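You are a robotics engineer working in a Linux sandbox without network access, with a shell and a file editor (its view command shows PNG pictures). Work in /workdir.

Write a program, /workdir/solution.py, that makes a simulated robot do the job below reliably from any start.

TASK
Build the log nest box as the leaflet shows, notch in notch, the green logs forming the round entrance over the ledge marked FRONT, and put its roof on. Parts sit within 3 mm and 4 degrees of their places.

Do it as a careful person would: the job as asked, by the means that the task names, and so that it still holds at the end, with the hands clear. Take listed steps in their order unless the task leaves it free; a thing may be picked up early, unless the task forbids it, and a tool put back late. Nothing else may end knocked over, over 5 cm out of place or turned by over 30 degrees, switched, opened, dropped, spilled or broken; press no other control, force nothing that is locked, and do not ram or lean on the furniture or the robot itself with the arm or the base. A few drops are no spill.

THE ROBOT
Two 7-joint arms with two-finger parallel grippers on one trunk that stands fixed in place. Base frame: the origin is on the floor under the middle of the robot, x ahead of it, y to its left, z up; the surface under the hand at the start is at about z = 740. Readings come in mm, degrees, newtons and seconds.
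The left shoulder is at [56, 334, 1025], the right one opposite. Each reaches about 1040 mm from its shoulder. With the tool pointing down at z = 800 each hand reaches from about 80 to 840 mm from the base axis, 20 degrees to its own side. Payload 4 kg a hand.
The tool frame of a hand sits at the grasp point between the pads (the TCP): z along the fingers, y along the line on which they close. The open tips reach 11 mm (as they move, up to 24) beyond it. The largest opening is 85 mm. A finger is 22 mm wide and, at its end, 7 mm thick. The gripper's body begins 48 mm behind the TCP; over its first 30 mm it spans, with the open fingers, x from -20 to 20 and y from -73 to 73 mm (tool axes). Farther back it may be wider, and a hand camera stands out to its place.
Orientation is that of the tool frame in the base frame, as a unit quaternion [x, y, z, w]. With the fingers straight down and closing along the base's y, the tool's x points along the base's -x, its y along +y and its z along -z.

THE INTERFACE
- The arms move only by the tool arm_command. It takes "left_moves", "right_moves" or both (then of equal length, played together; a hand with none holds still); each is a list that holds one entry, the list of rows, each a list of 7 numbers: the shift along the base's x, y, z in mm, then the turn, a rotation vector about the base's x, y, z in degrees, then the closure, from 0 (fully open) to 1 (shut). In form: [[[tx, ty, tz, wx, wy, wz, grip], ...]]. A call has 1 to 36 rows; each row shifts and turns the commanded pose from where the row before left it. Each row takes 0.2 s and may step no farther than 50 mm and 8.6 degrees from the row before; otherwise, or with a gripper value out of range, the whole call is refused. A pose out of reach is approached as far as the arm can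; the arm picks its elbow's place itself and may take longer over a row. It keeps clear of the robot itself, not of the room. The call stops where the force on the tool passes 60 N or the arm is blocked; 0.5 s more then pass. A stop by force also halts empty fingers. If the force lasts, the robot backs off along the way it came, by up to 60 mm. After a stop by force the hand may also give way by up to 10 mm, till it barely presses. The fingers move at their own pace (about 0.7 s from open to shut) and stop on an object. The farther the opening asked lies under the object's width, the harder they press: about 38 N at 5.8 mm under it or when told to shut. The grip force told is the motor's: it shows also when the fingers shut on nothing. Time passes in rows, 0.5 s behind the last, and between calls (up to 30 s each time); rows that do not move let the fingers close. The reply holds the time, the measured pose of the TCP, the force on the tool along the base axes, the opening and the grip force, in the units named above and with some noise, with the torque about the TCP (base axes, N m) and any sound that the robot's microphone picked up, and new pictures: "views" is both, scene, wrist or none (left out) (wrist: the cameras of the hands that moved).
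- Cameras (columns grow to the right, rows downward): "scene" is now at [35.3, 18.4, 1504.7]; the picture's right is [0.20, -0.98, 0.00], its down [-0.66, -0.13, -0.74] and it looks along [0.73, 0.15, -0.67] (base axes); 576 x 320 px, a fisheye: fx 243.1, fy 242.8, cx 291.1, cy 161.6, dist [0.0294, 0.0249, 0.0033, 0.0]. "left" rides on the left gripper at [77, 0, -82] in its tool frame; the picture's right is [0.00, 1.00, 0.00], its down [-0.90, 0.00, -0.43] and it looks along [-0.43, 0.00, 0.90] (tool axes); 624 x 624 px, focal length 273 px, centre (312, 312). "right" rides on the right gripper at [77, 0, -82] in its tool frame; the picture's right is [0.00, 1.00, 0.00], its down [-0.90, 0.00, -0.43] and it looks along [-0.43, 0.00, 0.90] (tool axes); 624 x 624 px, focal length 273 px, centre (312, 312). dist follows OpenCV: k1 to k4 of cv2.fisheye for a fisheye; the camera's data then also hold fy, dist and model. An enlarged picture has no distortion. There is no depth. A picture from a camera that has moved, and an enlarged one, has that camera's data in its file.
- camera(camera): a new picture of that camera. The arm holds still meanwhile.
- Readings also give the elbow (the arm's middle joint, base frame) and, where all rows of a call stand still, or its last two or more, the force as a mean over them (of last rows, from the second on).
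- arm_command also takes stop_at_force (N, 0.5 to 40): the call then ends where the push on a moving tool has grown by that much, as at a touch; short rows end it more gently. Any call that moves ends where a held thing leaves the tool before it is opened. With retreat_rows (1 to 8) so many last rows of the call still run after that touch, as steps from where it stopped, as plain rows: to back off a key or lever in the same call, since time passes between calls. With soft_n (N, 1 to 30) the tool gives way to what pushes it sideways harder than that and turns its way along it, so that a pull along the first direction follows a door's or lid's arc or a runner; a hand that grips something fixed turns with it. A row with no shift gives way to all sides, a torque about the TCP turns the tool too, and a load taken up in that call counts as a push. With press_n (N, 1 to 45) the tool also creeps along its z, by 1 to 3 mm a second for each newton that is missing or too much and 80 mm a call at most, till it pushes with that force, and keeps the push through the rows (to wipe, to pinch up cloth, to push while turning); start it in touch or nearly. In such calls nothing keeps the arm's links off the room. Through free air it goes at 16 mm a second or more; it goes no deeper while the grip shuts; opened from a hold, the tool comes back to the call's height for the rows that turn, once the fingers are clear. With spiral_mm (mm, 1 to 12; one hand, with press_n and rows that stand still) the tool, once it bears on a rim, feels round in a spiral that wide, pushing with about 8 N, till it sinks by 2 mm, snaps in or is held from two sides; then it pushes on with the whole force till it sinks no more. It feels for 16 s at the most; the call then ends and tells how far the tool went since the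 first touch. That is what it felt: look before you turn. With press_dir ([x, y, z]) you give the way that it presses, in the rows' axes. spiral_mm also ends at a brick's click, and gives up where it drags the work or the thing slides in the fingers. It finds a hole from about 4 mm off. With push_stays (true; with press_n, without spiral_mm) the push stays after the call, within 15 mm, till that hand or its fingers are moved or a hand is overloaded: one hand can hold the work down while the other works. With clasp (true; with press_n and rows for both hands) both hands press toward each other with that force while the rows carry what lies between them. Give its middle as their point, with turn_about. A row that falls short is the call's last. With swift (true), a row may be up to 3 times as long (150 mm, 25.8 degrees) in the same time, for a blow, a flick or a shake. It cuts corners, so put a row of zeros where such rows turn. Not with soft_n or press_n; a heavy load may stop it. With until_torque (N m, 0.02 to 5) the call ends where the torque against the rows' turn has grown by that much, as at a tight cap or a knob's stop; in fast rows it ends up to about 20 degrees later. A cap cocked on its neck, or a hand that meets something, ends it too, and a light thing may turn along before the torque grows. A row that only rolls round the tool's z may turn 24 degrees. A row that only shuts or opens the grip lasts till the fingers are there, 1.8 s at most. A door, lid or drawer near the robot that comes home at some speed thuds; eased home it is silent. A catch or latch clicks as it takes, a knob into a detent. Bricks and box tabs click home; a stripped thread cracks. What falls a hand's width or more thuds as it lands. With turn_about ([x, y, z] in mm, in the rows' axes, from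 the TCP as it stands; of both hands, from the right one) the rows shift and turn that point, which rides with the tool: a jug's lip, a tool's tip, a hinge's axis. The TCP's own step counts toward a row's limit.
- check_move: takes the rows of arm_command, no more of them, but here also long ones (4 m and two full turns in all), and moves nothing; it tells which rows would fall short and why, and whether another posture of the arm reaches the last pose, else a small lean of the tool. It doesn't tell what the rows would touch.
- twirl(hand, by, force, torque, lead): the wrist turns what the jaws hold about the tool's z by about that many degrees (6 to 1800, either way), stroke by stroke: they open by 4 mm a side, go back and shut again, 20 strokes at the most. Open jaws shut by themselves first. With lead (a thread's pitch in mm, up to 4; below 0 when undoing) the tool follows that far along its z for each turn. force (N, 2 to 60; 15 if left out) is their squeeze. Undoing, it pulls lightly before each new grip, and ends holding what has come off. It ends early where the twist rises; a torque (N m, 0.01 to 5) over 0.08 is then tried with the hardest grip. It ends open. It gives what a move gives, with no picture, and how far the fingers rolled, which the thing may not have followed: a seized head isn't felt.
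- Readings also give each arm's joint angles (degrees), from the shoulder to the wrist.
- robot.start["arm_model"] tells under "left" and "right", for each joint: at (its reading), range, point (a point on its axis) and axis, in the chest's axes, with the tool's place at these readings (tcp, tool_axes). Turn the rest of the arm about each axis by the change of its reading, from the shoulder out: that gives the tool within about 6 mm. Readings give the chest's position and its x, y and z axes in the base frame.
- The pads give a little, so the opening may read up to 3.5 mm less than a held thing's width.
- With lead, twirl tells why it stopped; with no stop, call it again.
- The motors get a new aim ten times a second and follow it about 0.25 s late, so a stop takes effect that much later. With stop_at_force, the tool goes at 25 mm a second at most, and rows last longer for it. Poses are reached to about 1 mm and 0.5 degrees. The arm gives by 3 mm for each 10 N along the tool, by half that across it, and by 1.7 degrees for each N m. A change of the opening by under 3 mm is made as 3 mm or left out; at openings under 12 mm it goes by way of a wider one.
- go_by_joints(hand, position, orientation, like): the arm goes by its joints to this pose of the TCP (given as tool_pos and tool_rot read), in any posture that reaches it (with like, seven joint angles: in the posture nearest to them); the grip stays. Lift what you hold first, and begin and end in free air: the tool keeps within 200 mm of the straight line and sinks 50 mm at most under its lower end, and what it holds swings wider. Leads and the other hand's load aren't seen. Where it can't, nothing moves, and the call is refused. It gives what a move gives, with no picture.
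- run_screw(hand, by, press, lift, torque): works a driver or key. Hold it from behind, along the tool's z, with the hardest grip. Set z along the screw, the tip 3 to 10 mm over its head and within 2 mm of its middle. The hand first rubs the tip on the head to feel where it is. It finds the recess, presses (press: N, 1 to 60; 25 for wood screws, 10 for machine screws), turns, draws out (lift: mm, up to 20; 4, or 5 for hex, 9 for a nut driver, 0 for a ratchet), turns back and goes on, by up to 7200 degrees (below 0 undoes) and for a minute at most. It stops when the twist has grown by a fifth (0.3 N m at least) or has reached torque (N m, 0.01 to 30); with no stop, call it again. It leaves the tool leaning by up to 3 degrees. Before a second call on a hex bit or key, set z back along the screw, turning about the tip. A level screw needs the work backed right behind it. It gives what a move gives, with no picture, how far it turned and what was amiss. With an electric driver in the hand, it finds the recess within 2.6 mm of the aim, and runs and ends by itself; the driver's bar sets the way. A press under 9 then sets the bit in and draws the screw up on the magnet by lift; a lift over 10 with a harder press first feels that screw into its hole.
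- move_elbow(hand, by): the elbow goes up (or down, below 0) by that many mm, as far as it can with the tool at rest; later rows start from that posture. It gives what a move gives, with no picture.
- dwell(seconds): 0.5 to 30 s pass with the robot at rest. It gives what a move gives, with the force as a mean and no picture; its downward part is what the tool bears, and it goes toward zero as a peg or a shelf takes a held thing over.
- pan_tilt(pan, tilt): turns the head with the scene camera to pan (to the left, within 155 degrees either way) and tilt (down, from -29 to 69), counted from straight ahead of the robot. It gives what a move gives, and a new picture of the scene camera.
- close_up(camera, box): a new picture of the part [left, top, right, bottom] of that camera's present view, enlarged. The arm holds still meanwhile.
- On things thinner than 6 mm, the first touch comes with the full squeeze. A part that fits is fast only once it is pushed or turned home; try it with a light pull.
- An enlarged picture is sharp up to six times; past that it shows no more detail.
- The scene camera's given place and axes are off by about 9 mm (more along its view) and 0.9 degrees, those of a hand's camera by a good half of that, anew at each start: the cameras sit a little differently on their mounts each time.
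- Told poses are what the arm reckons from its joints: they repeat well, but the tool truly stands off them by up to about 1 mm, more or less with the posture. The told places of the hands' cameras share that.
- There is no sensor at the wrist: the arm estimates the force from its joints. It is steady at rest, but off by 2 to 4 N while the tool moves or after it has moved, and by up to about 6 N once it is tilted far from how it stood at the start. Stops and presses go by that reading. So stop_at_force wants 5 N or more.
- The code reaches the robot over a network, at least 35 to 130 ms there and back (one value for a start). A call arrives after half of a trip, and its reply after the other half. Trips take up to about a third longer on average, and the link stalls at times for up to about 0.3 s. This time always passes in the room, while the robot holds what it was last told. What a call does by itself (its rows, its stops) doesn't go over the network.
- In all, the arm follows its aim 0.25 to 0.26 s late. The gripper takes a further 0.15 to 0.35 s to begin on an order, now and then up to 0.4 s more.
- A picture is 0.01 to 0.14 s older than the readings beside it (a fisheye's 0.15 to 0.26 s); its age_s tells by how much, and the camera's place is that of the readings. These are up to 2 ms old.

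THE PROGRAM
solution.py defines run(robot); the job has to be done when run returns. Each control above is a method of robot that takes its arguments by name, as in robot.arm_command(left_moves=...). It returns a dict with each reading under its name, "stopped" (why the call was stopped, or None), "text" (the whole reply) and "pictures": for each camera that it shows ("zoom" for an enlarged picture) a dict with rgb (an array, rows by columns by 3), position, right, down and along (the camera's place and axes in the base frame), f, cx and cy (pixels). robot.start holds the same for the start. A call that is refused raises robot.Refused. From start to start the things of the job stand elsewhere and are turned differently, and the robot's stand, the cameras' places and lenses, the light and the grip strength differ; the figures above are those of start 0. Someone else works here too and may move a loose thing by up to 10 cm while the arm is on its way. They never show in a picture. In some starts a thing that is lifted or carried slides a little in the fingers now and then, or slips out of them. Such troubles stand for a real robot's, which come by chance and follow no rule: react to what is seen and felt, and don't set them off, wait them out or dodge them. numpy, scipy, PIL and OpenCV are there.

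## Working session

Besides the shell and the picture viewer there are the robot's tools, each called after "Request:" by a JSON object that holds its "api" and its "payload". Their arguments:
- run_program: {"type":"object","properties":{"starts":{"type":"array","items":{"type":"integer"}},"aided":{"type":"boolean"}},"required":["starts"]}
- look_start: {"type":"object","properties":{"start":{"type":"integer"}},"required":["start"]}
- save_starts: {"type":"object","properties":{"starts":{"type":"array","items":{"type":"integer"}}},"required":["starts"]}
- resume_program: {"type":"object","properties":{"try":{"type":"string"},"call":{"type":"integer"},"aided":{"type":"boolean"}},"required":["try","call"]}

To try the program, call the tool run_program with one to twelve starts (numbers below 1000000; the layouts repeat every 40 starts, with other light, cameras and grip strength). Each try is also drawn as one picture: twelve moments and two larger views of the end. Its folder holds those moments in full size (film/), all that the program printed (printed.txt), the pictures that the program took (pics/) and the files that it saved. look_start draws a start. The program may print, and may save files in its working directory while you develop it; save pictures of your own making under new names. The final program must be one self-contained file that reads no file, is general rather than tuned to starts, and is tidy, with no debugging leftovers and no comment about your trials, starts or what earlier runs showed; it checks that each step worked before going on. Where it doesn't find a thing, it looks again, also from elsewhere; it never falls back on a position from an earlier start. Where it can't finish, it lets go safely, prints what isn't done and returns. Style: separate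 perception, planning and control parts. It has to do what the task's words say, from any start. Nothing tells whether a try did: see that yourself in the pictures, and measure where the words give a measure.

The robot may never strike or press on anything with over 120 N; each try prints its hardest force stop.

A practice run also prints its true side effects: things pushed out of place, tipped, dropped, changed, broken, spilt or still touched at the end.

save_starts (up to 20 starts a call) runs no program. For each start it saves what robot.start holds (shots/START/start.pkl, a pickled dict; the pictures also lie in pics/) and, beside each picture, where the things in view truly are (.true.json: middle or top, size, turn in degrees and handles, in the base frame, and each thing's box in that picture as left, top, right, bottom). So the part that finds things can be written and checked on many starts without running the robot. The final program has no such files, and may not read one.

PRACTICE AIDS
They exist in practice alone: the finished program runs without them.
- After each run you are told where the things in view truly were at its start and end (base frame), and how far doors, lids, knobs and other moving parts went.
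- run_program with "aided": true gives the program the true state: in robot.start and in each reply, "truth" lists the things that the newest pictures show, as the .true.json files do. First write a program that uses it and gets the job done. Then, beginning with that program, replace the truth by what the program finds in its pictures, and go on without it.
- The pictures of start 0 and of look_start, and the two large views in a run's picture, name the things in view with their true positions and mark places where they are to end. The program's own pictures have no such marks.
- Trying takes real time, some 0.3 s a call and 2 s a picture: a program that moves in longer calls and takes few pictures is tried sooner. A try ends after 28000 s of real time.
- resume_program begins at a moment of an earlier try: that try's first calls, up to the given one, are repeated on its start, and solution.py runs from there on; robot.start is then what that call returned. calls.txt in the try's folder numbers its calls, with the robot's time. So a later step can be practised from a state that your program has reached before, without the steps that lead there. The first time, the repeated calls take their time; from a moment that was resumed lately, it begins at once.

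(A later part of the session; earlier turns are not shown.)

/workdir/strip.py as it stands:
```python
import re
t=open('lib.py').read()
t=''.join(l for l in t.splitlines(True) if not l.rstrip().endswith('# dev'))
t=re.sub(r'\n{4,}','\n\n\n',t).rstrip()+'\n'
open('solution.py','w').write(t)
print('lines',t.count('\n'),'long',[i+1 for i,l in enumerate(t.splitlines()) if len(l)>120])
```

```bash
cd /workdir; cat build.sh; sh build.sh final; wc -l solution.py; cp solution.py /tmp/final_view.py; sh build.sh; sed -n 1,520p /tmp/final_view.py
```

```text
cd /workdir; cat src/[0-9]_*.py > lib.py
if [ "$1" = final ]; then python3 strip.py; else cat lib.py devtail.py $1 > solution.py; fi
python3 -c "import lib"
lines 2118 long []
2118 solution.py
"""Builds the log nest box: eight courses of notched logs, two gables and the roof.

The file has six parts, each of which uses only those before it:
  geometry     poses and convex solids
  the kit      the parts' shapes, the leaflet's plan and the gripper
  perception   calibrates the hand cameras, and finds the base and the parts in their pictures
  planning     chooses which part goes where next, with which hand and hold, and by which way
  control      moves an arm, and lets a held part into its place by feel
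  the job      ties these together, checks each step, and makes good drops and moved parts

Lengths are in mm and angles in degrees; a pose is a 4 x 4 matrix in the robot's base frame.
"""
import contextlib
import copy
import functools
import itertools
from collections import Counter
from dataclasses import dataclass

import cv2
import numpy as np
from numpy.lib.stride_tricks import sliding_window_view
from scipy.optimize import least_squares, linear_sum_assignment
from scipy.spatial import ConvexHull, KDTree
from scipy.spatial.transform import Rotation


# ======================================================================================
# Geometry
# ======================================================================================

def frame(position=(0, 0, 0), yaw=0.0, pitch=0.0, roll=0.0):
    """The pose at a position, turned about z, with its x raised by pitch, rolled about its x."""
    pose = np.eye(4)
    pose[:3, :3] = Rotation.from_euler("ZYX", [yaw, -pitch, roll], degrees=True).as_matrix()
    pose[:3, 3] = position
    return pose


def twist(vector):
    """The pose of a shift and a rotation vector, or the poses of an array of them."""
    vector = np.array(vector, float)
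    pose = np.tile(np.eye(4), (*vector.shape[:-1], 1, 1))
    pose[..., :3, :3] = Rotation.from_rotvec(vector[..., 3:], degrees=True).as_matrix()
    pose[..., :3, 3] = vector[..., :3]
    return pose


def inverse(pose):
    return np.linalg.inv(pose)


def apply(pose, points):
    """Points as a pose, or each of an array of poses, places them."""
    placed = np.asarray(points, float) @ np.swapaxes(pose[..., :3, :3], -1, -2)
    return placed + (pose[..., None, :3, 3] if pose.ndim > 2 else pose[:3, 3])


def raised(pose, by):
    return frame((0, 0, by)) @ pose


def shifted(pose, step):
    """The pose after a shift and a turn about its origin, both in base axes."""
    return frame(pose[:3, 3]) @ twist(step) @ frame(-pose[:3, 3]) @ pose


def step_between(start, end):
    """The shift and the rotation vector, in base axes, that lead from one pose to another."""
    turn = Rotation.from_matrix(end[:3, :3] @ start[:3, :3].T).as_rotvec(degrees=True)
    return np.concatenate([end[:3, 3] - start[:3, 3], turn])


def deviation(nominal, pose):
    """The shift and turn of a pose from a nominal one, in the nominal one's axes."""
    return step_between(np.eye(4), inverse(nominal) @ pose)


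def distance(a, b):
    """How far two poses lie apart, seen from above."""
    return float(np.linalg.norm(a[:2, 3] - b[:2, 3]))


def heading(pose):
    """The way that a pose's x points, seen from above."""
    return float(np.degrees(np.arctan2(pose[1, 0], pose[0, 0])))


def wrap(angle, period=360.0):
    return (angle + period / 2) % period - period / 2


def box(xs, ys, zs):
    """All points with these coordinates; with two of each, the corners of a box."""
    return np.array(list(itertools.product(xs, ys, zs)), float)


def covering(triangle, spacing):
    """Points all over a triangle."""
    a, b, c = triangle
    count = int(max(np.linalg.norm(side) for side in (a - b, b - c, c - a)) / spacing) + 1
    u, v = np.array(np.triu_indices(count + 1))[..., None] / count
    return a * u + b * (v - u) + c * (1 - v)


def thinned(rows, spacing):
    """One of the rows for each cell of a grid that they fall in."""
    return rows[np.unique(np.round(rows / spacing), axis=0, return_index=True)[1]]


class Solid:
    """A union of convex pieces, each given by its corners."""

    def __init__(self, pieces):
        self.pieces = [np.asarray(piece, float) for piece in pieces]
        self.hulls = [ConvexHull(piece) for piece in self.pieces]
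        faces = [np.unique(hull.equations.round(5) + 0.0, axis=0) for hull in self.hulls]
        most = max(len(planes) for planes in faces)
        self.planes = np.array([np.resize(planes, (most, 4)) for planes in faces])
        corners = np.concatenate(self.pieces)
        self.low, self.high = corners.min(axis=0), corners.max(axis=0)

    def surfaces(self, spacing):
        """For each piece, points all over its surface."""
        faces = [[covering(piece[face], spacing) for face in hull.simplices]
                 for piece, hull in zip(self.pieces, self.hulls)]
        return [np.concatenate([piece, thinned(np.concatenate(points), spacing / 1.5)])
                for piece, points in zip(self.pieces, faces)]

    def facets(self):
        """A search tree of points on the outside, and the normals there."""
        faces = [(covering(piece[face], 2.0), plane[:3]) for piece, hull in zip(self.pieces, self.hulls)
                 for face, plane in zip(hull.simplices, hull.equations)]
        rows = np.concatenate([np.hstack([points, np.broadcast_to(normal, points.shape)]) for points, normal in faces])
        rows = thinned(rows, (2, 2, 2, 0.3, 0.3, 0.3))
        rows = rows[self.distance(rows[:, :3] + 0.5 * rows[:, 3:]) > 0.3]
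        return KDTree(rows[:, :3]), rows[:, 3:]

    def distance(self, points):
        """How far points lie outside the solid at least (below 0 inside)."""
        sides = np.tensordot(points, self.planes[..., :3], ([-1], [2])) + self.planes[..., 3]
        return sides.max(axis=-1).min(axis=-1)

    def hides(self, eye, points, margin=-0.3):
        """Which points the solid, grown by margin, hides from the eye."""
        hidden = np.zeros(len(points), bool)
        rays = points - eye
        with np.errstate(divide="ignore", invalid="ignore"):
            low, high = (self.low - margin - eye) / rays, (self.high + margin - eye) / rays
            enter = np.minimum(low, high).max(axis=1)
            near = (enter < np.maximum(low, high).min(axis=1)) & (enter < 1)
            at_eye = self.planes[..., :3] @ eye + self.planes[..., 3] - margin
            rate = np.tensordot(rays[near], self.planes[..., :3], ([-1], [2]))
            crossing = -at_eye / rate
        enter = np.where(rate < 0, crossing, 0.0).max(axis=2).clip(0)
        leave = np.where(rate >= 0, crossing, 1.0).min(axis=2).clip(max=1)
        hidden[near] = (enter < leave).any(axis=1)
        return hidden


class Shape(Solid):
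    """A solid with points along its edges; each has its edge's direction and its wedge."""

    def __init__(self, pieces, spacing=3.0):
        super().__init__(pieces)
        points, tangents = [], []
        for corners, hull in zip(self.pieces, self.hulls):
            for face, neighbours in enumerate(hull.neighbors):
                for k, other in enumerate(neighbours):
                    if other < face or hull.equations[face, :3] @ hull.equations[other, :3] > 0.9999:
                        continue
                    a, b = corners[np.delete(hull.simplices[face], k)]
                    length = np.linalg.norm(b - a)
                    if length < 4.0:
                        continue
                    count = int(round(length / (spacing if length > 25 else spacing / 2)))
                    points.extend(a + (b - a) * (np.arange(count)[:, None] + 1) / (count + 1))
                    tangents.extend([(b - a) / length] * count)
        points, first = np.unique(np.round(points, 3), axis=0, return_index=True)
        tangents = np.array(tangents)[first]
        u = np.cross(tangents, [0.31, 0.52, 0.80])
        u /= np.linalg.norm(u, axis=1, keepdims=True)
        v = np.cross(tangents, u)
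        angles = np.linspace(0, 2 * np.pi, 120, endpoint=False)
        inward, share = np.zeros_like(points), np.zeros(len(points))
        for angle in angles:
            way = np.cos(angle) * u + np.sin(angle) * v
            inside = self.distance(points + 0.3 * way) < 1e-3
            inward += way * inside[:, None]
            share += inside / len(angles)
        real = (np.abs(share - 0.5) > 0.012) & (share < 0.9) & (share > 0.05)
        self.points, self.tangents = points[real], tangents[real]
        self.inward = inward[real] / np.linalg.norm(inward[real], axis=1, keepdims=True)
        self.half_angle = share[real] * np.pi


def carved(section, stations):
    """Convex pieces of a bar along x with a (y, z) section, cut to (x, bottom, top) stations."""
    def cut(x, bottom, top):
        levels = [bottom, top] + [z for _, z in section if bottom < z < top]
        widths = np.interp(levels, [z for _, z in section], [y for y, _ in section])
        return [(x, side * y, z) for y, z in zip(widths, levels) for side in (-1, 1)]

    whole = [(-x, bottom, top) for x, bottom, top in stations[::-1] if x > 0] + list(stations)
    return [cut(*a) + cut(*b) for a, b in zip(whole, whole[1:]) if b[0] > a[0]]


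# ======================================================================================
# The kit, the leaflet's plan and the gripper
# ======================================================================================

TABLE_Z = 740.0
NOTCH = 58.0            # from a log's middle to the middle of a notch
COURSE = 16.3           # the rise from one course to the next
SILL_Z = 16.2           # the axis of the base's two sills above the table
SLOPE = 0.625           # of the gables and the roof
GABLE_TOP = 55.5
LOG_SECTION = [(7.2, -16), (9.1, -12), (10, -7), (10, 7), (9.1, 12), (7.2, 16)]
NOTCH_PROFILE = [(NOTCH - 12.6, 0), (NOTCH - 10.6, 2.5), (NOTCH - 10.6, 7.9), (NOTCH + 10.6, 7.9),
                 (NOTCH + 10.6, 2.5), (NOTCH + 12.6, 0), (82.5, 0)]


def log_pieces(hollow=()):
    """A log about its middle; hollow is the (x, z) outline of a cut in the middle of its top."""
    return carved(LOG_SECTION, [(x, -16, z) for x, z in hollow]
                  + [(x, depth - 16, 16 - depth) for x, depth in NOTCH_PROFILE])


def gable_pieces():
    return carved([(10, -16), (10, 60)],
                  [(x, depth - 16, GABLE_TOP - SLOPE * x) for x, depth in [(0, 0)] + NOTCH_PROFILE])


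def roof_pieces():
    """The roof about the point under its middle that is level with its eaves."""
    slabs = [[(x, side * y, SLOPE * (100 - y) + z) for x in (-95, 95) for y in (0, 100) for z in (0, 10)]
             for side in (-1, 1)]
    return slabs + [box((-97.3, 97.3), (-10.7, 10.7), (65.6, 88))]


def base_pieces():
    """The base about the foot of the box's axis; its x runs from the FRONT ledge to the back."""
    sill = carved(LOG_SECTION, [(x, -2.5, 16 - depth) for x, depth in NOTCH_PROFILE])
    cleats = [box((-21.5, 21.5), (side * 85, side * 101), (0, 12)) for side in (-1, 1)]
    cleats += [box(xs, (-21.5, 21.5), (0, 12)) for xs in ((-128, -112), (85, 101))]
    body = [box((-111.7, 84.6), (-84.6, 84.6), (0, 15.5))]
    return body + [np.add(piece, (0, y, SILL_Z)) for piece in sill for y in (-NOTCH, NOTCH)], cleats


class Kind:
    """A kind of part with a certain face up, and how the fingers take it from above."""

    def __init__(self, stock, pieces, bulk=None, width=20.0, tip_z=-9.0, offsets=(0, -14, 14, -27, 27),
                 awkward=(), drop_in=16.0, two_way=True):
        self.stock = stock          # what the part is, however it lies
        self.green = stock in ("green log", "roof")
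        self.shape = Shape(pieces)
        self.bulk = Solid(bulk or [np.concatenate(pieces)])     # a simple solid round it, to keep clear of
        self.skin = np.concatenate(self.bulk.surfaces(7.0))
        grid = box(*(np.arange(low + 2, high, (high - low) / 24) for low, high in zip(self.shape.low, self.shape.high)))
        around = [self.shape.distance(grid + step) < 0.01 for step in np.vstack([2 * np.eye(3), -2 * np.eye(3)])]
        self.core = grid[np.all(around, axis=0)]                # points well inside it
        self.width = width          # the opening that the gripper reads on it
        self.openings = [min(width + room, 85.0) for room in (16, 11, 7, 4.5)]
        self.elbow_room = 0.7 * self.shape.high[2] + 14     # it may hinder the fingers at parts nearer than this
        self.tip_z = tip_z          # how low on it the fingertips come
        self.offsets = offsets      # where along it the fingers take it
        self.awkward = awkward      # (offset, tip_z) of holds for when those are blocked
        self.drop_in = drop_in      # how far it sinks into what carries it
        self.two_way = two_way      # whether it is the same with its ends swapped
        self.turns = []             # (kind, its pose in this one's frame) after a quarter turn about its length

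    def on_side(self, **holding):
        """The kind of this part when it has fallen on its side."""
        lay = frame(roll=90) @ frame((0, 0, -(self.shape.low[2] + self.shape.high[2]) / 2))
        flat = Kind(self.stock, [apply(lay, piece) for piece in self.shape.pieces], tip_z=-6.5,
                    width=self.shape.high[2] - self.shape.low[2], **holding)
        flat.turns_into(self, lay)
        return flat

    def turns_into(self, other, pose):
        """Notes that a quarter turn makes this kind the other one, and the other way round."""
        self.turns.append((other, pose))
        other.turns.append((self, inverse(pose)))


def make_base():
    pieces, cleats = base_pieces()
    sills = [np.concatenate(pieces[1 + k::2]) for k in (0, 1)]
    return Kind("base", pieces, [pieces[0], *sills, *cleats])


ENTRANCE_PIECES = log_pieces([(0, 2), (7.5, 4), (13, 9.5), (15, 16)])
LOG_HOLDS = ((-73, -9), (73, -9), (-24, 5), (24, 5))
FLAT_HOLDS = ((-74, -6.5), (74, -6.5))
BASE = make_base()
WALL = Kind("wall log", log_pieces(), awkward=LOG_HOLDS)
HOLE_UP = Kind("green log", ENTRANCE_PIECES, offsets=(-24, 24), awkward=LOG_HOLDS)
HOLE_DOWN = Kind("green log", [np.multiply(piece, (1, 1, -1)) for piece in ENTRANCE_PIECES], offsets=(-24, 24),
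                 awkward=LOG_HOLDS)
GABLE = Kind("gable", gable_pieces(), tip_z=10.0, awkward=((-44, -5), (44, -5), (0, 30)))
ROOF = Kind("roof", roof_pieces(), [np.concatenate(roof_pieces()[:2]), roof_pieces()[2]], width=22.0, tip_z=70.0,
            offsets=(0, -12, 12), drop_in=62.0)
WALL_FLAT = WALL.on_side(offsets=(0, -30, 30), awkward=FLAT_HOLDS)
GREEN_FLAT = HOLE_UP.on_side(offsets=(-30, 30), awkward=FLAT_HOLDS, two_way=False)
GABLE_FLAT = GABLE.on_side(offsets=(0,), two_way=False)
WALL_FLAT.turns_into(WALL, frame(roll=-90))
GREEN_FLAT.turns_into(HOLE_DOWN, frame(roll=-90))
KINDS = (WALL, HOLE_UP, HOLE_DOWN, GABLE, ROOF, WALL_FLAT, GREEN_FLAT, GABLE_FLAT)


@dataclass(eq=False)
class Part:
    """A part of the kit and where it is."""
    kind: Kind
    pose: np.ndarray

    def at_rest(self):
        """Its pose if it lay level on the table."""
        return resting(self.kind, *self.pose[:2, 3], heading(self.pose))

    def astray(self):
        """Whether it leans or lies on something."""
        return np.abs(deviation(self.at_rest(), self.pose)).max() > 0.5

    def lies_at(self, pose):
        """Whether it has this pose, either way round, as near as views can tell."""
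        return any((np.abs(deviation(stance, self.pose)) < (3, 3, 2.5, 8, 1.6, 3)).all()
                   for stance in stances(self.kind, pose))

    def righted(self):
        """The same part as the kind that it lies nearest to."""
        ways = [self]
        for _ in range(2):
            ways += [Part(kind, pose @ turn) for way in ways for pose in stances(way.kind, way.pose)
                     for kind, turn in way.kind.turns]
        return max(ways, key=lambda way: way.pose[2, 2])


def resting(kind, x, y, yaw):
    """The pose of a part that rests on the table."""
    return frame((x, y, TABLE_Z - kind.shape.low[2]), yaw)


def stances(kind, pose, leans=(0,)):
    """A part's pose each way round that it is alike, with each lean about the floor of its notches."""
    seat = frame((0, 0, -8.5))
    return np.array([pose @ frame(yaw=yaw) @ seat @ frame(roll=lean) @ inverse(seat)
                     for yaw in ((0, 180) if kind.two_way else (0,)) for lean in leans])


@dataclass(frozen=True, eq=False)
class Slot:
    """A part's place in the base's frame, and the leaflet's step that fills it."""
    name: str
    kind: Kind
    pose: np.ndarray
    step: int


def leaflet():
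    """The slots in the order in which the leaflet fills them, from the first course on the base to the roof."""
    slots = []
    for course in range(1, 10):
        z = SILL_Z + COURSE * course
        if course % 2:
            places = {"back": frame((NOTCH, 0, z), 90), "front": frame((-NOTCH, 0, z), 90)}
        else:
            places = {"left": frame((0, NOTCH, z)), "right": frame((0, -NOTCH, z))}
        for side, pose in places.items():
            kind = GABLE if course == 9 else {("front", 5): HOLE_UP, ("front", 7): HOLE_DOWN}.get((side, course), WALL)
            slots.append(Slot(f"step {course + 1}, {side} {kind.stock}", kind, pose, course + 1))
    roof_z = SILL_Z + 9 * COURSE + GABLE_TOP - SLOPE * 100
    return slots + [Slot("step 11, roof", ROOF, frame((0, 0, roof_z)), 11)]


def finger_reach(opening):
    """How far the fingertips stand beyond the TCP."""
    return float(np.interp(opening, [0, 20, 40, 60, 85], [24.3, 24.0, 22.3, 18.8, 11.0]))


def gripper_pieces(opening):
    """The fingers, their links and the gripper's body, in the tool frame."""
    inner, tip = opening / 2, finger_reach(opening)
    pieces = [box((-38, 38), (-45, 45), (-200, -92)), box((-18, 18), (-45, 45), (-92, -46))]
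    for side in (-1, 1):
        pieces.append(box((-11, 11), (side * inner, side * (inner + 6.7)), (tip - 38, tip)))
        pieces.append(box((-8, 8), (side * (inner + 6.7), side * (inner + 13.3)), (tip - 38, tip - 5)))
        pieces.append(np.concatenate([box((-15, 15), (side * inner, side * (inner + 16)), (tip - 38,)),
                                      box((-15, 15), (side * (inner + 32),), (tip - 45,)),
                                      box((-20, 20), (side * 8, side * 73), (-64, -80))]))
    return pieces


def pad_fronts():
    """Points on the edges of the open pads' faces toward the camera, and the way into the face from each."""
    inner, outer, root = 44.0, 49.2, -26.05
    rows = [(11, side * y, z, 0, side * way, 0) for side in (-1, 1) for y, way in ((inner, 1), (outer, -1))
            for z in np.linspace(root + 2, root + 30, 15)]
    rows += [(11, side * y, root, 0, 0, 1) for side in (-1, 1) for y in np.linspace(inner + 1, outer - 1, 15)]
    return np.hsplit(np.array(rows), 2)


HAND_FITTINGS = [box((62, 102), (-24, 24), (-120, -80)), box((-58, -35), (-24, 24), (-127, -83))]
WRIST = box((-46, 46), (-46, 46), (-360, -200))


@functools.cache
def hand_skin(opening):
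    """Points all over the hand and the wrist, in the tool frame."""
    pieces = gripper_pieces(opening)
    return np.concatenate(Solid(pieces[2:]).surfaces(6.0) + Solid(pieces[:2] + HAND_FITTINGS).surfaces(12.0)
                          + Solid([WRIST]).surfaces(25.0))


# ======================================================================================
# Perception
# ======================================================================================

NOMINAL_MOUNT = frame((0, -34.5, -106.7))   # from the TCP to a hand camera, in the camera's axes


class View:
    """A picture of a hand camera, with the places of the camera and the gripper.

    The camera's place is reckoned from the TCP's, so that what is seen and what is commanded share one frame.
    """

    def __init__(self, picture, tool, opening):
        self.rgb = np.ascontiguousarray(picture["rgb"], np.uint8)
        self.focal, self.centre = picture["f"], np.array([picture["cx"], picture["cy"]]) - 0.5
        axes = np.array([picture["right"], picture["down"], picture["along"]], float).T
        self.anchor = frame(tool[:3, 3])
        self.anchor[:3, :3] = Rotation.from_matrix(axes).as_matrix()
        self.camera = self.anchor @ NOMINAL_MOUNT
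        self.tool, self.gripper = tool, Solid(gripper_pieces(opening))
        red, green, blue = np.moveaxis(cv2.GaussianBlur(np.float32(self.rgb), (0, 0), 0.7) + 10, 2, 0)
        glare = ((red - 235) / 25).clip(0, 1) * (green / red).clip(0, 1) ** 4
        self.warmth = np.log((red + green) / (2 * blue)) + 0.4 * glare
        self.redness = np.log(red / green) + 0.3 * glare

    def table_tint(self):
        """The warmth and redness of the table top, which is the bluest thing in sight."""
        rows = slice(len(self.rgb) // 2)
        warmth, redness = self.warmth[rows], self.redness[rows]
        table = warmth < np.percentile(warmth, 25)
        return np.array([np.median(warmth[table]), np.median(redness[table])])

    def balance(self, tint):
        """Takes out the colour cast, so that the table's tint reads 0."""
        self.warmth -= tint[0]
        self.redness -= tint[1]
        return self

    def calibrate(self, mount):
        """Places the camera by the mount that was found for it."""
        self.camera = self.anchor @ mount
        return self

    def reframe(self, correction):
        """Brings the view from its arm's reckoning into the one that both arms share."""
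        self.anchor, self.camera, self.tool = (correction @ pose for pose in (self.anchor, self.camera, self.tool))
        return self

    def pixels(self, in_camera):
        return self.focal * in_camera[..., :2] / in_camera[..., 2:].clip(1.0) + self.centre

    def sees(self, points, obstacles=(), border=6):
        """Which points lie in the picture, clear of the gripper and of (solid, pose) obstacles."""
        in_camera = apply(inverse(self.camera), points)
        pixels = self.pixels(in_camera)
        size = np.array(self.rgb.shape[1::-1])
        seen = (in_camera[:, 2] > 20) & (pixels > border).all(axis=1) & (pixels < size - border).all(axis=1)
        for solid, pose, margin in [(self.gripper, self.tool, 1.5)] + [(*o, -0.3) for o in obstacles]:
            local = inverse(pose)
            seen[seen] = ~solid.hides(apply(local, self.camera[:3, 3]), apply(local, points[seen]), margin)
        return seen


def sample(image, pixels):
    """An image's values at an array of places between its pixels."""
    flat = pixels.reshape(len(pixels), -1, 2).astype(np.float32)
    values = cv2.remap(image, flat, None, cv2.INTER_LINEAR, borderMode=cv2.BORDER_REPLICATE)
    return values.reshape(pixels.shape[:-1] + image.shape[2:])


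class EdgeProbe:
    """The visible edge points of a shape in a view, and how edge-like the picture is across them."""

    def __init__(self, view, shape, pose, obstacles, radius, outline_only=False):
        eye = apply(inverse(pose), view.camera[:3, 3])
        sight = shape.points - eye
        sight -= shape.tangents * (sight * shape.tangents).sum(axis=1, keepdims=True)
        sight /= np.linalg.norm(sight, axis=1, keepdims=True)
        outline = np.abs((sight * shape.inward).sum(axis=1)) < np.cos(shape.half_angle)
        keep = outline if outline_only else outline | (np.abs(shape.half_angle - np.pi / 2) > 0.35)
        keep = np.flatnonzero(keep)
        keep = keep[view.sees(apply(pose, shape.points[keep]), [(shape, pose), *obstacles])]
        self.view = view
        self.points, self.outline = shape.points[keep], outline[keep]
        self.lengthwise = np.abs(shape.tangents[keep, 0]) > 0.7
        self.offsets = np.arange(-radius, radius + 0.01, 0.5)
        if not len(keep):
            self.strength = self.step = self.inside = np.zeros((0, len(self.offsets)))
            self.pixels = self.normals = np.zeros((0, 2))
            return
        relative = inverse(view.camera) @ pose
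        self.pixels = view.pixels(apply(relative, self.points))
        along = view.pixels(apply(relative, self.points + shape.tangents[keep])) - self.pixels
        along /= np.linalg.norm(along, axis=1, keepdims=True) + 1e-9
        self.normals = along[:, ::-1] * [1, -1]
        inward = view.pixels(apply(relative, self.points + shape.inward[keep])) - self.pixels
        self.normals *= np.where((self.normals * inward).sum(axis=1) > 0, -1, 1)[:, None]
        wide = np.arange(-radius - 2.5, radius + 2.51, 0.5)
        grid = (self.pixels[:, None, None] + wide[:, None, None] * self.normals[:, None, None]
                + np.array([-1.5, 0, 1.5])[:, None] * along[:, None, None])
        colour = sample(view.rgb, grid).mean(axis=2, dtype=np.float32)
        warm = sample(view.warmth, grid).mean(axis=2).clip(0.12, 0.47)
        change = np.linalg.norm(colour[:, 6:-4] - colour[:, 4:-6], axis=2)
```

Request:
{"api": "run_program", "payload": {"starts": [170,171,172,173,174,175,176,177,178,179]}}

```text
start 170: the program ran to its end; ended at 545 s after 203 calls; force stops 0; side effects: none; picture: runs/029_start170/film.png
truly, at the start (base frame, mm): wall log middle [546.0, 95.0, 756.0], turned -9.0 degrees; wall log middle [519.0, 159.0, 756.0], turned -6.0 degrees; wall log middle [519.0, 211.0, 756.0], turned 5.0 degrees; wall log middle [521.0, 273.0, 756.0], turned -1.0 degrees; wall log middle [540.0, 318.0, 756.0], turned -4.0 degrees; wall log middle [559.0, 410.0, 756.0], turned -6.0 degrees; wall log middle [762.0, 96.0, 756.0], turned 3.0 degrees; wall log middle [757.0, 168.0, 756.0], turned -2.0 degrees; entrance log middle [518.0, -173.0, 756.0], turned 8.0 degrees; wall log middle [714.0, 222.0, 756.0], turned -1.0 degrees; wall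 log middle [707.0, 268.0, 756.0], turned -2.0 degrees; wall log middle [730.0, 313.0, 756.0], turned 1.0 degrees; entrance log middle [528.0, -256.0, 756.0], turned -2.0 degrees; wall log middle [779.0, 390.0, 756.0], turned -4.0 degrees; wall log middle [533.0, -306.0, 756.0], turned 4.0 degrees; wall log middle [587.0, -365.0, 756.0], turned -5.0 degrees
truly, at the end (base frame, mm): wall log middle [607.0, -51.0, 805.0], turned -90.0 degrees; wall log middle [665.0, 8.0, 886.0], turned 0.0 degrees; wall log middle [607.0, -50.0, 772.0], turned -90.0 degrees; wall log middle [665.0, -109.0, 789.0], turned 0.0 degrees; entrance log middle [607.0, -50.0, 837.0], turned -90.0 degrees; entrance log middle [607.0, -50.0, 870.0], turned -90.0 degrees; wall log middle [665.0, -108.0, 886.0], turned 0.0 degrees; wall log middle [665.0, -109.0, 821.0], turned 0.0 degrees; wall log middle [665.0, -108.0, 854.0], turned -1.0 degrees; gable middle [724.0, -50.0, 922.0], turned 90.0 degrees; gable middle [608.0, -50.0, 922.0], turned 90.0 degrees; nest box roof middle [666.0, -50.0, 940.0], turned -90.0 degrees

start 171: the program ran to its end; ended at 547 s after 203 calls; force stops 0; side effects: none; picture: runs/029_start171/film.png
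truly, at the start (base frame, mm): wall log middle [530.0, 237.0, 756.0], turned 13.0 degrees; wall log middle [547.0, 298.0, 756.0], turned 1.0 degrees; wall log middle [531.0, 343.0, 756.0], turned 1.0 degrees; wall log middle [531.0, 405.0, 756.0], turned 6.0 degrees; wall log middle [544.0, 459.0, 756.0], turned -1.0 degrees; wall log middle [537.0, 557.0, 756.0], turned 31.0 degrees; wall log middle [758.0, 240.0, 756.0], turned 4.0 degrees; wall log middle [791.0, 319.0, 756.0], turned 3.0 degrees; entrance log middle [511.0, -36.0, 756.0], turned -10.0 degrees; wall log middle [723.0, 365.0, 756.0], turned -2.0 degrees; wall log middle [824.0, 417.0, 756.0], turned -4.0 degrees; wall log middle [746.0, 469.0, 756.0], turned 5.0 degrees; entrance log middle [536.0, -121.0, 756.0], turned 1.0 degrees; wall log middle [736.0, 534.0, 756.0], turned 9.0 degrees; wall log middle [548.0, -167.0, 756.0], turned 4.0 degrees; wall log middle [526.0, -236.0, 756.0], turned 11.0 degrees
truly, at the end (base frame, mm): wall log middle [607.0, 100.0, 772.0], turned 90.0 degrees; wall log middle [665.0, 158.0, 789.0], turned 0.0 degrees; wall log middle [666.0, 42.0, 789.0], turned 0.0 degrees; wall log middle [666.0, 42.0, 821.0], turned 0.0 degrees; wall log middle [666.0, 158.0, 854.0], turned 0.0 degrees; wall log middle [666.0, 158.0, 886.0], turned 1.0 degrees; entrance log middle [608.0, 100.0, 837.0], turned 90.0 degrees; wall log middle [666.0, 158.0, 821.0], turned 0.0 degrees; wall log middle [665.0, 42.0, 854.0], turned 0.0 degrees; entrance log middle [608.0, 100.0, 870.0], turned -90.0 degrees; wall log middle [608.0, 100.0, 805.0], turned 90.0 degrees; wall log middle [666.0, 42.0, 886.0], turned 1.0 degrees; gable middle [724.0, 101.0, 922.0], turned -90.0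 degrees; gable middle [608.0, 100.0, 922.0], turned -90.0 degrees; nest box roof middle [665.0, 100.0, 940.0], turned -89.0 degrees

start 172: the program ran to its end; ended at 597 s after 235 calls; force stops 0; side effects: none; picture: runs/029_start172/film.png
truly, at the start (base frame, mm): wall log middle [570.0, 116.0, 756.0], turned -1.0 degrees; wall log middle [514.0, 181.0, 756.0], turned 0.0 degrees; wall log middle [520.0, 235.0, 756.0], turned -7.0 degrees; wall log middle [518.0, 287.0, 756.0], turned -1.0 degrees; wall log middle [521.0, 342.0, 756.0], turned -1.0 degrees; wall log middle [583.0, 476.0, 756.0], turned 6.0 degrees; wall log middle [755.0, 121.0, 756.0], turned 1.0 degrees; wall log middle [730.0, 192.0, 756.0], turned -2.0 degrees; entrance log middle [570.0, -140.0, 756.0], turned 6.0 degrees; wall log middle [735.0, 259.0, 756.0], turned -1.0 degrees; wall log middle [740.0, 309.0, 756.0], turned 5.0 degrees; wall log middle [757.0, 374.0, 756.0], turned 2.0 degrees; entrance log middle [578.0, -200.0, 756.0], turned -2.0 degrees; wall log middle [766.0, 415.0, 756.0], turned 2.0 degrees; wall log middle [570.0, -264.0, 756.0], turned 8.0 degrees; wall log middle [537.0, -312.0, 756.0], turned 0.0 degrees
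truly, at the end (base frame, mm): wall log middle [723.0, 0.0, 772.0], turned 90.0 degrees; wall log middle [723.0, 0.0, 805.0], turned 90.0 degrees; wall log middle [607.0, 0.0, 805.0], turned -90.0 degrees; wall log middle [665.0, 58.0, 821.0], turned 0.0 degrees; wall log middle [665.0, 58.0, 886.0], turned 0.0 degrees; wall log middle [665.0, -58.0, 886.0], turned 0.0 degrees; entrance log middle [607.0, 0.0, 837.0], turned 90.0 degrees; wall log middle [607.0, 0.0, 772.0], turned -90.0 degrees; wall log middle [665.0, 58.0, 789.0], turned 0.0 degrees; wall log middle [723.0, 0.0, 870.0], turned -90.0 degrees; entrance log middle [607.0, 0.0, 870.0], turned 90.0 degrees; wall log middle [665.0, 58.0, 854.0], turned 0.0 degrees; gable middle [606.0, 0.0, 922.0], turned -90.0 degrees; nest box roof middle [665.0, -1.0, 940.0], turned -90.0 degrees

start 173: the program ran to its end; ended at 522 s after 199 calls; force stops 0; side effects: none; picture: runs/029_start173/film.png
truly, at the start (base frame, mm): wall log middle [594.0, 175.0, 756.0], turned -178.0 degrees; wall log middle [595.0, 242.0, 756.0], turned -12.0 degrees; wall log middle [566.0, 309.0, 756.0], turned 5.0 degrees; wall log middle [588.0, 361.0, 756.0], turned 6.0 degrees; wall log middle [586.0, 421.0, 756.0], turned 3.0 degrees; wall log middle [574.0, 496.0, 756.0], turned 8.0 degrees; wall log middle [784.0, 191.0, 756.0], turned -19.0 degrees; wall log middle [796.0, 261.0, 756.0], turned -3.0 degrees; entrance log middle [607.0, -72.0, 756.0], turned 4.0 degrees; wall log middle [825.0, 322.0, 756.0], turned -1.0 degrees; wall log middle [770.0, 364.0, 756.0], turned -3.0 degrees; wall log middle [854.0, 406.0, 756.0], turned 1.0 degrees; entrance log middle [578.0, -149.0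, 756.0], turned -4.0 degrees; wall log middle [777.0, 488.0, 756.0], turned 5.0 degrees; wall log middle [587.0, -201.0, 756.0], turned -4.0 degrees; wall log middle [569.0, -272.0, 756.0], turned 3.0 degrees
truly, at the end (base frame, mm): wall log middle [716.0, 107.0, 789.0], turned 180.0 degrees; wall log middle [657.0, 50.0, 805.0], turned -90.0 degrees; wall log middle [715.0, 108.0, 821.0], turned 0.0 degrees; wall log middle [716.0, 107.0, 854.0], turned 0.0 degrees; wall log middle [716.0, -9.0, 854.0], turned 0.0 degrees; wall log middle [658.0, 50.0, 772.0], turned -90.0 degrees; wall log middle [716.0, -9.0, 789.0], turned 0.0 degrees; entrance log middle [658.0, 49.0, 837.0], turned 90.0 degrees; wall log middle [715.0, -9.0, 886.0], turned 0.0 degrees; wall log middle [715.0, 108.0, 886.0], turned 0.0 degrees; entrance log middle [657.0, 49.0, 870.0], turned -90.0 degrees; wall log middle [715.0, -8.0, 821.0], turned 0.0 degrees; gable middle [773.0, 49.0, 922.0], turned -90.0 degrees; gable middle [657.0, 50.0, 922.0], turned 90.0 degrees; nest box roof middle [715.0, 50.0, 940.0], turned -90.0 degrees

start 174: the program ran to its end; ended at 644 s after 241 calls; force stops 0; side effects: none; picture: runs/029_start174/film.png
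truly, at the start (base frame, mm): wall log middle [534.0, 164.0, 756.0], turned 2.0 degrees; wall log middle [527.0, 217.0, 756.0], turned -3.0 degrees; wall log middle [524.0, 269.0, 756.0], turned -4.0 degrees; wall log middle [518.0, 321.0, 756.0], turned 3.0 degrees; wall log middle [538.0, 363.0, 756.0], turned 2.0 degrees; wall log middle [582.0, 476.0, 756.0], turned 0.0 degrees; wall log middle [727.0, 133.0, 756.0], turned -7.0 degrees; wall log middle [755.0, 187.0, 756.0], turned 1.0 degrees; entrance log middle [533.0, -126.0, 756.0], turned -6.0 degrees; wall log middle [769.0, 250.0, 756.0], turned -5.0 degrees; wall log middle [747.0, 303.0, 756.0], turned -7.0 degrees; wall log middle [770.0, 363.0, 756.0], turned 10.0 degrees; entrance log middle [529.0, -203.0, 756.0], turned -2.0 degrees; wall log middle [771.0, 443.0, 756.0], turned 13.0 degrees; wall log middle [540.0, -262.0, 756.0], turned -5.0 degrees; wall log middle [537.0, -315.0, 756.0], turned 4.0 degrees
truly, at the end (base frame, mm): wall log middle [666.0, -57.0, 789.0], turned 0.0 degrees; wall log middle [666.0, 58.0, 886.0], turned 0.0 degrees; wall log middle [665.0, 58.0, 854.0], turned 0.0 degrees; wall log middle [608.0, 0.0, 772.0], turned -90.0 degrees; entrance log middle [607.0, 0.0, 837.0], turned -90.0 degrees; wall log middle [608.0, 0.0, 805.0], turned -90.0 degrees; wall log middle [666.0, -58.0, 854.0], turned 0.0 degrees; entrance log middle [608.0, 0.0, 870.0], turned -90.0 degrees; wall log middle [666.0, -58.0, 886.0], turned 0.0 degrees; wall log middle [666.0, -58.0, 821.0], turned 0.0 degrees; gable middle [608.0, 0.0, 922.0], turned 90.0 degrees; gable middle [723.0, 0.0, 922.0], turned -90.0 degrees; nest box roof middle [666.0, 0.0, 940.0], turned -90.0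 degrees

start 175: the program ran to its end; ended at 524 s after 202 calls; force stops 0; side effects: none; picture: runs/029_start175/film.png
truly, at the start (base frame, mm): wall log middle [536.0, 236.0, 756.0], turned -7.0 degrees; wall log middle [526.0, 301.0, 756.0], turned -8.0 degrees; wall log middle [534.0, 358.0, 756.0], turned 7.0 degrees; wall log middle [535.0, 411.0, 756.0], turned 0.0 degrees; wall log middle [542.0, 474.0, 756.0], turned 3.0 degrees; wall log middle [588.0, 566.0, 756.0], turned -4.0 degrees; wall log middle [726.0, 259.0, 756.0], turned 8.0 degrees; wall log middle [717.0, 310.0, 756.0], turned 179.0 degrees; entrance log middle [568.0, -44.0, 756.0], turned -16.0 degrees; wall log middle [741.0, 359.0, 756.0], turned -6.0 degrees; wall log middle [719.0, 420.0, 756.0], turned -2.0 degrees; wall log middle [730.0, 463.0, 756.0], turned 1.0 degrees; entrance log middle [535.0, -107.0, 756.0], turned -1.0 degrees; wall log middle [779.0, 527.0, 756.0], turned 9.0 degrees; wall log middle [575.0, -157.0, 756.0], turned 9.0 degrees; wall log middle [541.0, -212.0, 756.0], turned -5.0 degrees
truly, at the end (base frame, mm): wall log middle [608.0, 100.0, 772.0], turned 90.0 degrees; wall log middle [666.0, 42.0, 789.0], turned 0.0 degrees; wall log middle [666.0, 158.0, 821.0], turned 0.0 degrees; wall log middle [666.0, 42.0, 821.0], turned 0.0 degrees; wall log middle [666.0, 158.0, 854.0], turned 0.0 degrees; wall log middle [666.0, 42.0, 886.0], turned 0.0 degrees; wall log middle [666.0, 158.0, 789.0], turned 180.0 degrees; entrance log middle [608.0, 100.0, 837.0], turned -90.0 degrees; wall log middle [666.0, 42.0, 854.0], turned 0.0 degrees; entrance log middle [608.0, 99.0, 870.0], turned -90.0 degrees; wall log middle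 [666.0, 158.0, 886.0], turned 0.0 degrees; wall log middle [608.0, 100.0, 805.0], turned 90.0 degrees; gable middle [724.0, 100.0, 922.0], turned -90.0 degrees; gable middle [608.0, 99.0, 922.0], turned 90.0 degrees; nest box roof middle [665.0, 100.0, 940.0], turned -90.0 degrees

start 176: the program ran to its end; ended at 513 s after 199 calls; force stops 0; side effects: none; picture: runs/029_start176/film.png
truly, at the start (base frame, mm): wall log middle [539.0, 257.0, 756.0], turned -9.0 degrees; wall log middle [522.0, 313.0, 756.0], turned -4.0 degrees; wall log middle [513.0, 367.0, 756.0], turned -3.0 degrees; wall log middle [535.0, 411.0, 756.0], turned 0.0 degrees; wall log middle [511.0, 459.0, 756.0], turned -7.0 degrees; wall log middle [515.0, 536.0, 756.0], turned 2.0 degrees; wall log middle [740.0, 250.0, 756.0], turned -10.0 degrees; wall log middle [770.0, 315.0, 756.0], turned -2.0 degrees; entrance log middle [523.0, -30.0, 756.0], turned 1.0 degrees; wall log middle [818.0, 365.0, 756.0], turned 4.0 degrees; wall log middle [719.0, 417.0, 756.0], turned 1.0 degrees; wall log middle [696.0, 469.0, 756.0], turned 5.0 degrees; entrance log middle [516.0, -91.0, 756.0], turned 8.0 degrees; wall log middle [699.0, 567.0, 756.0], turned 7.0 degrees; wall log middle [515.0, -166.0, 756.0], turned -6.0 degrees; wall log middle [518.0, -215.0, 756.0], turned 2.0 degrees
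truly, at the end (base frame, mm): wall log middle [607.0, 100.0, 772.0], turned -90.0 degrees; wall log middle [666.0, 158.0, 789.0], turned 0.0 degrees; wall log middle [607.0, 100.0, 805.0], turned -90.0 degrees; wall log middle [665.0, 42.0, 821.0], turned 0.0 degrees; wall log middle [665.0, 157.0, 854.0], turned 0.0 degrees; wall log middle [665.0, 158.0, 886.0], turned 0.0 degrees; entrance log middle [608.0, 100.0, 837.0], turned 90.0 degrees; wall log middle [666.0, 158.0, 821.0], turned 0.0 degrees; wall log middle [666.0, 41.0, 854.0], turned 0.0 degrees; entrance log middle [607.0, 100.0, 870.0], turned -90.0 degrees; wall log middle [665.0, 42.0, 886.0], turned 0.0 degrees; wall log middle [665.0, 42.0, 789.0], turned 0.0 degrees; gable middle [723.0, 100.0, 922.0], turned -90.0 degrees; gable middle [607.0, 99.0, 922.0], turned 90.0 degrees; nest box roof middle [665.0, 100.0, 940.0], turned -90.0 degrees

start 177: the program ran to its end; ended at 881 s after 337 calls; force stops 0; side effects: none; picture: runs/029_start177/film.png
truly, at the start (base frame, mm): wall log middle [544.0, 82.0, 756.0], turned -6.0 degrees; wall log middle [530.0, 140.0, 756.0], turned -7.0 degrees; wall log middle [534.0, 197.0, 756.0], turned 5.0 degrees; wall log middle [545.0, 260.0, 756.0], turned -13.0 degrees; wall log middle [525.0, 323.0, 756.0], turned -4.0 degrees; wall log middle [541.0, 393.0, 756.0], turned -13.0 degrees; wall log middle [761.0, 91.0, 756.0], turned 10.0 degrees; wall log middle [741.0, 151.0, 756.0], turned -3.0 degrees; entrance log middle [522.0, -180.0, 756.0], turned 4.0 degrees; wall log middle [737.0, 208.0, 756.0], turned 3.0 degrees; wall log middle [743.0, 258.0, 756.0], turned 4.0 degrees; wall log middle [857.0, 317.0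, 756.0], turned 1.0 degrees; entrance log middle [535.0, -257.0, 756.0], turned -1.0 degrees; wall log middle [747.0, 404.0, 756.0], turned 6.0 degrees; wall log middle [530.0, -299.0, 756.0], turned -3.0 degrees; wall log middle [516.0, -362.0, 756.0], turned 14.0 degrees
truly, at the end (base frame, mm): wall log middle [723.0, -50.0, 870.0], turned 90.0 degrees; wall log middle [607.0, -50.0, 772.0], turned -90.0 degrees; wall log middle [607.0, -49.0, 805.0], turned -90.0 degrees; wall log middle [665.0, -107.0, 789.0], turned 0.0 degrees; entrance log middle [607.0, -49.0, 837.0], turned -90.0 degrees; wall log middle [665.0, -108.0, 854.0], turned 0.0 degrees; entrance log middle [607.0, -50.0, 870.0], turned 90.0 degrees; wall log middle [665.0, 8.0, 886.0], turned 0.0 degrees; wall log middle [665.0, -107.0, 886.0], turned 0.0 degrees; wall log middle [665.0, -107.0, 821.0], turned 0.0 degrees; gable middle [607.0, -49.0, 922.0], turned 90.0 degrees; nest box roof middle [665.0, -49.0, 940.0], turned -90.0 degrees

start 178: the program ran to its end; ended at 585 s after 220 calls; force stops 0; side effects: none; picture: runs/029_start178/film.png
truly, at the start (base frame, mm): wall log middle [542.0, 137.0, 756.0], turned 19.0 degrees; wall log middle [537.0, 207.0, 756.0], turned -4.0 degrees; wall log middle [531.0, 256.0, 756.0], turned -2.0 degrees; wall log middle [538.0, 322.0, 756.0], turned 2.0 degrees; wall log middle [519.0, 368.0, 756.0], turned -2.0 degrees; wall log middle [537.0, 434.0, 756.0], turned -1.0 degrees; wall log middle [738.0, 154.0, 756.0], turned -3.0 degrees; wall log middle [724.0, 216.0, 756.0], turned 2.0 degrees; entrance log middle [527.0, -153.0, 756.0], turned -5.0 degrees; wall log middle [736.0, 264.0, 756.0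], turned 7.0 degrees; wall log middle [728.0, 315.0, 756.0], turned -4.0 degrees; wall log middle [730.0, 363.0, 756.0], turned 1.0 degrees; entrance log middle [569.0, -198.0, 756.0], turned 0.0 degrees; wall log middle [787.0, 428.0, 756.0], turned 2.0 degrees; wall log middle [510.0, -257.0, 756.0], turned -6.0 degrees; wall log middle [518.0, -308.0, 756.0], turned -5.0 degrees
truly, at the end (base frame, mm): wall log middle [724.0, 0.0, 772.0], turned 90.0 degrees; wall log middle [724.0, 0.0, 837.0], turned 90.0 degrees; wall log middle [607.0, 0.0, 805.0], turned -90.0 degrees; wall log middle [666.0, 58.0, 821.0], turned 0.0 degrees; wall log middle [666.0, 58.0, 854.0], turned 0.0 degrees; wall log middle [608.0, -1.0, 772.0], turned -90.0 degrees; wall log middle [665.0, 57.0, 789.0], turned 0.0 degrees; entrance log middle [607.0, 0.0, 837.0], turned -90.0 degrees; wall log middle [665.0, 58.0, 886.0], turned 0.0 degrees; entrance log middle [607.0, 0.0, 870.0], turned 90.0 degrees; wall log middle [665.0, -58.0, 886.0], turned 0.0 degrees; wall log middle [723.0, -1.0, 805.0], turned -90.0 degrees; wall log middle [723.0, 0.0, 870.0], turned -90.0 degrees; gable middle [607.0, 0.0, 922.0], turned 90.0 degrees; gable middle [723.0, 0.0, 922.0], turned 90.0 degrees; nest box roof middle [665.0, 0.0, 940.0], turned -90.0 degrees

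start 179: the program ran to its end; ended at 982 s after 381 calls; force stops 0; side effects: none; picture: runs/029_start179/film.png
truly, at the start (base frame, mm): wall log middle [523.0, 149.0, 756.0], turned 8.0 degrees; wall log middle [510.0, 212.0, 756.0], turned -5.0 degrees; wall log middle [535.0, 259.0, 756.0], turned -1.0 degrees; wall log middle [518.0, 314.0, 756.0], turned 6.0 degrees; wall log middle [528.0, 363.0, 756.0], turned 2.0 degrees; wall log middle [648.0, 470.0, 756.0], turned -8.0 degrees; wall log middle [715.0, 122.0, 756.0], turned 4.0 degrees; wall log middle [760.0, 178.0, 756.0], turned 10.0 degrees; entrance log middle [531.0, -132.0, 756.0], turned -9.0 degrees; wall log middle [740.0, 245.0, 756.0], turned -5.0 degrees; wall log middle [724.0, 300.0, 756.0], turned -4.0 degrees; wall log middle [734.0, 368.0, 756.0], turned -7.0 degrees; entrance log middle [542.0, -212.0, 756.0], turned 6.0 degrees; wall log middle [786.0, 418.0, 756.0], turned 3.0 degrees; wall log middle [528.0, -272.0, 756.0], turned -1.0 degrees; wall log middle [548.0, -330.0, 756.0], turned 3.0 degrees
truly, at the end (base frame, mm): wall log middle [607.0, -1.0, 805.0], turned -90.0 degrees; wall log middle [666.0, 57.0, 886.0], turned 0.0 degrees; wall log middle [608.0, -1.0, 772.0], turned -90.0 degrees; entrance log middle [608.0, 0.0, 837.0], turned 90.0 degrees; entrance log middle [608.0, 0.0, 870.0], turned 90.0 degrees; wall log middle [666.0, -59.0, 886.0], turned 0.0 degrees; gable middle [724.0, 0.0, 922.0], turned -90.0 degrees; gable middle [608.0, -1.0, 922.0], turned -90.0 degrees; nest box roof middle [665.0, -1.0, 940.0], turned -90.0 degrees
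```

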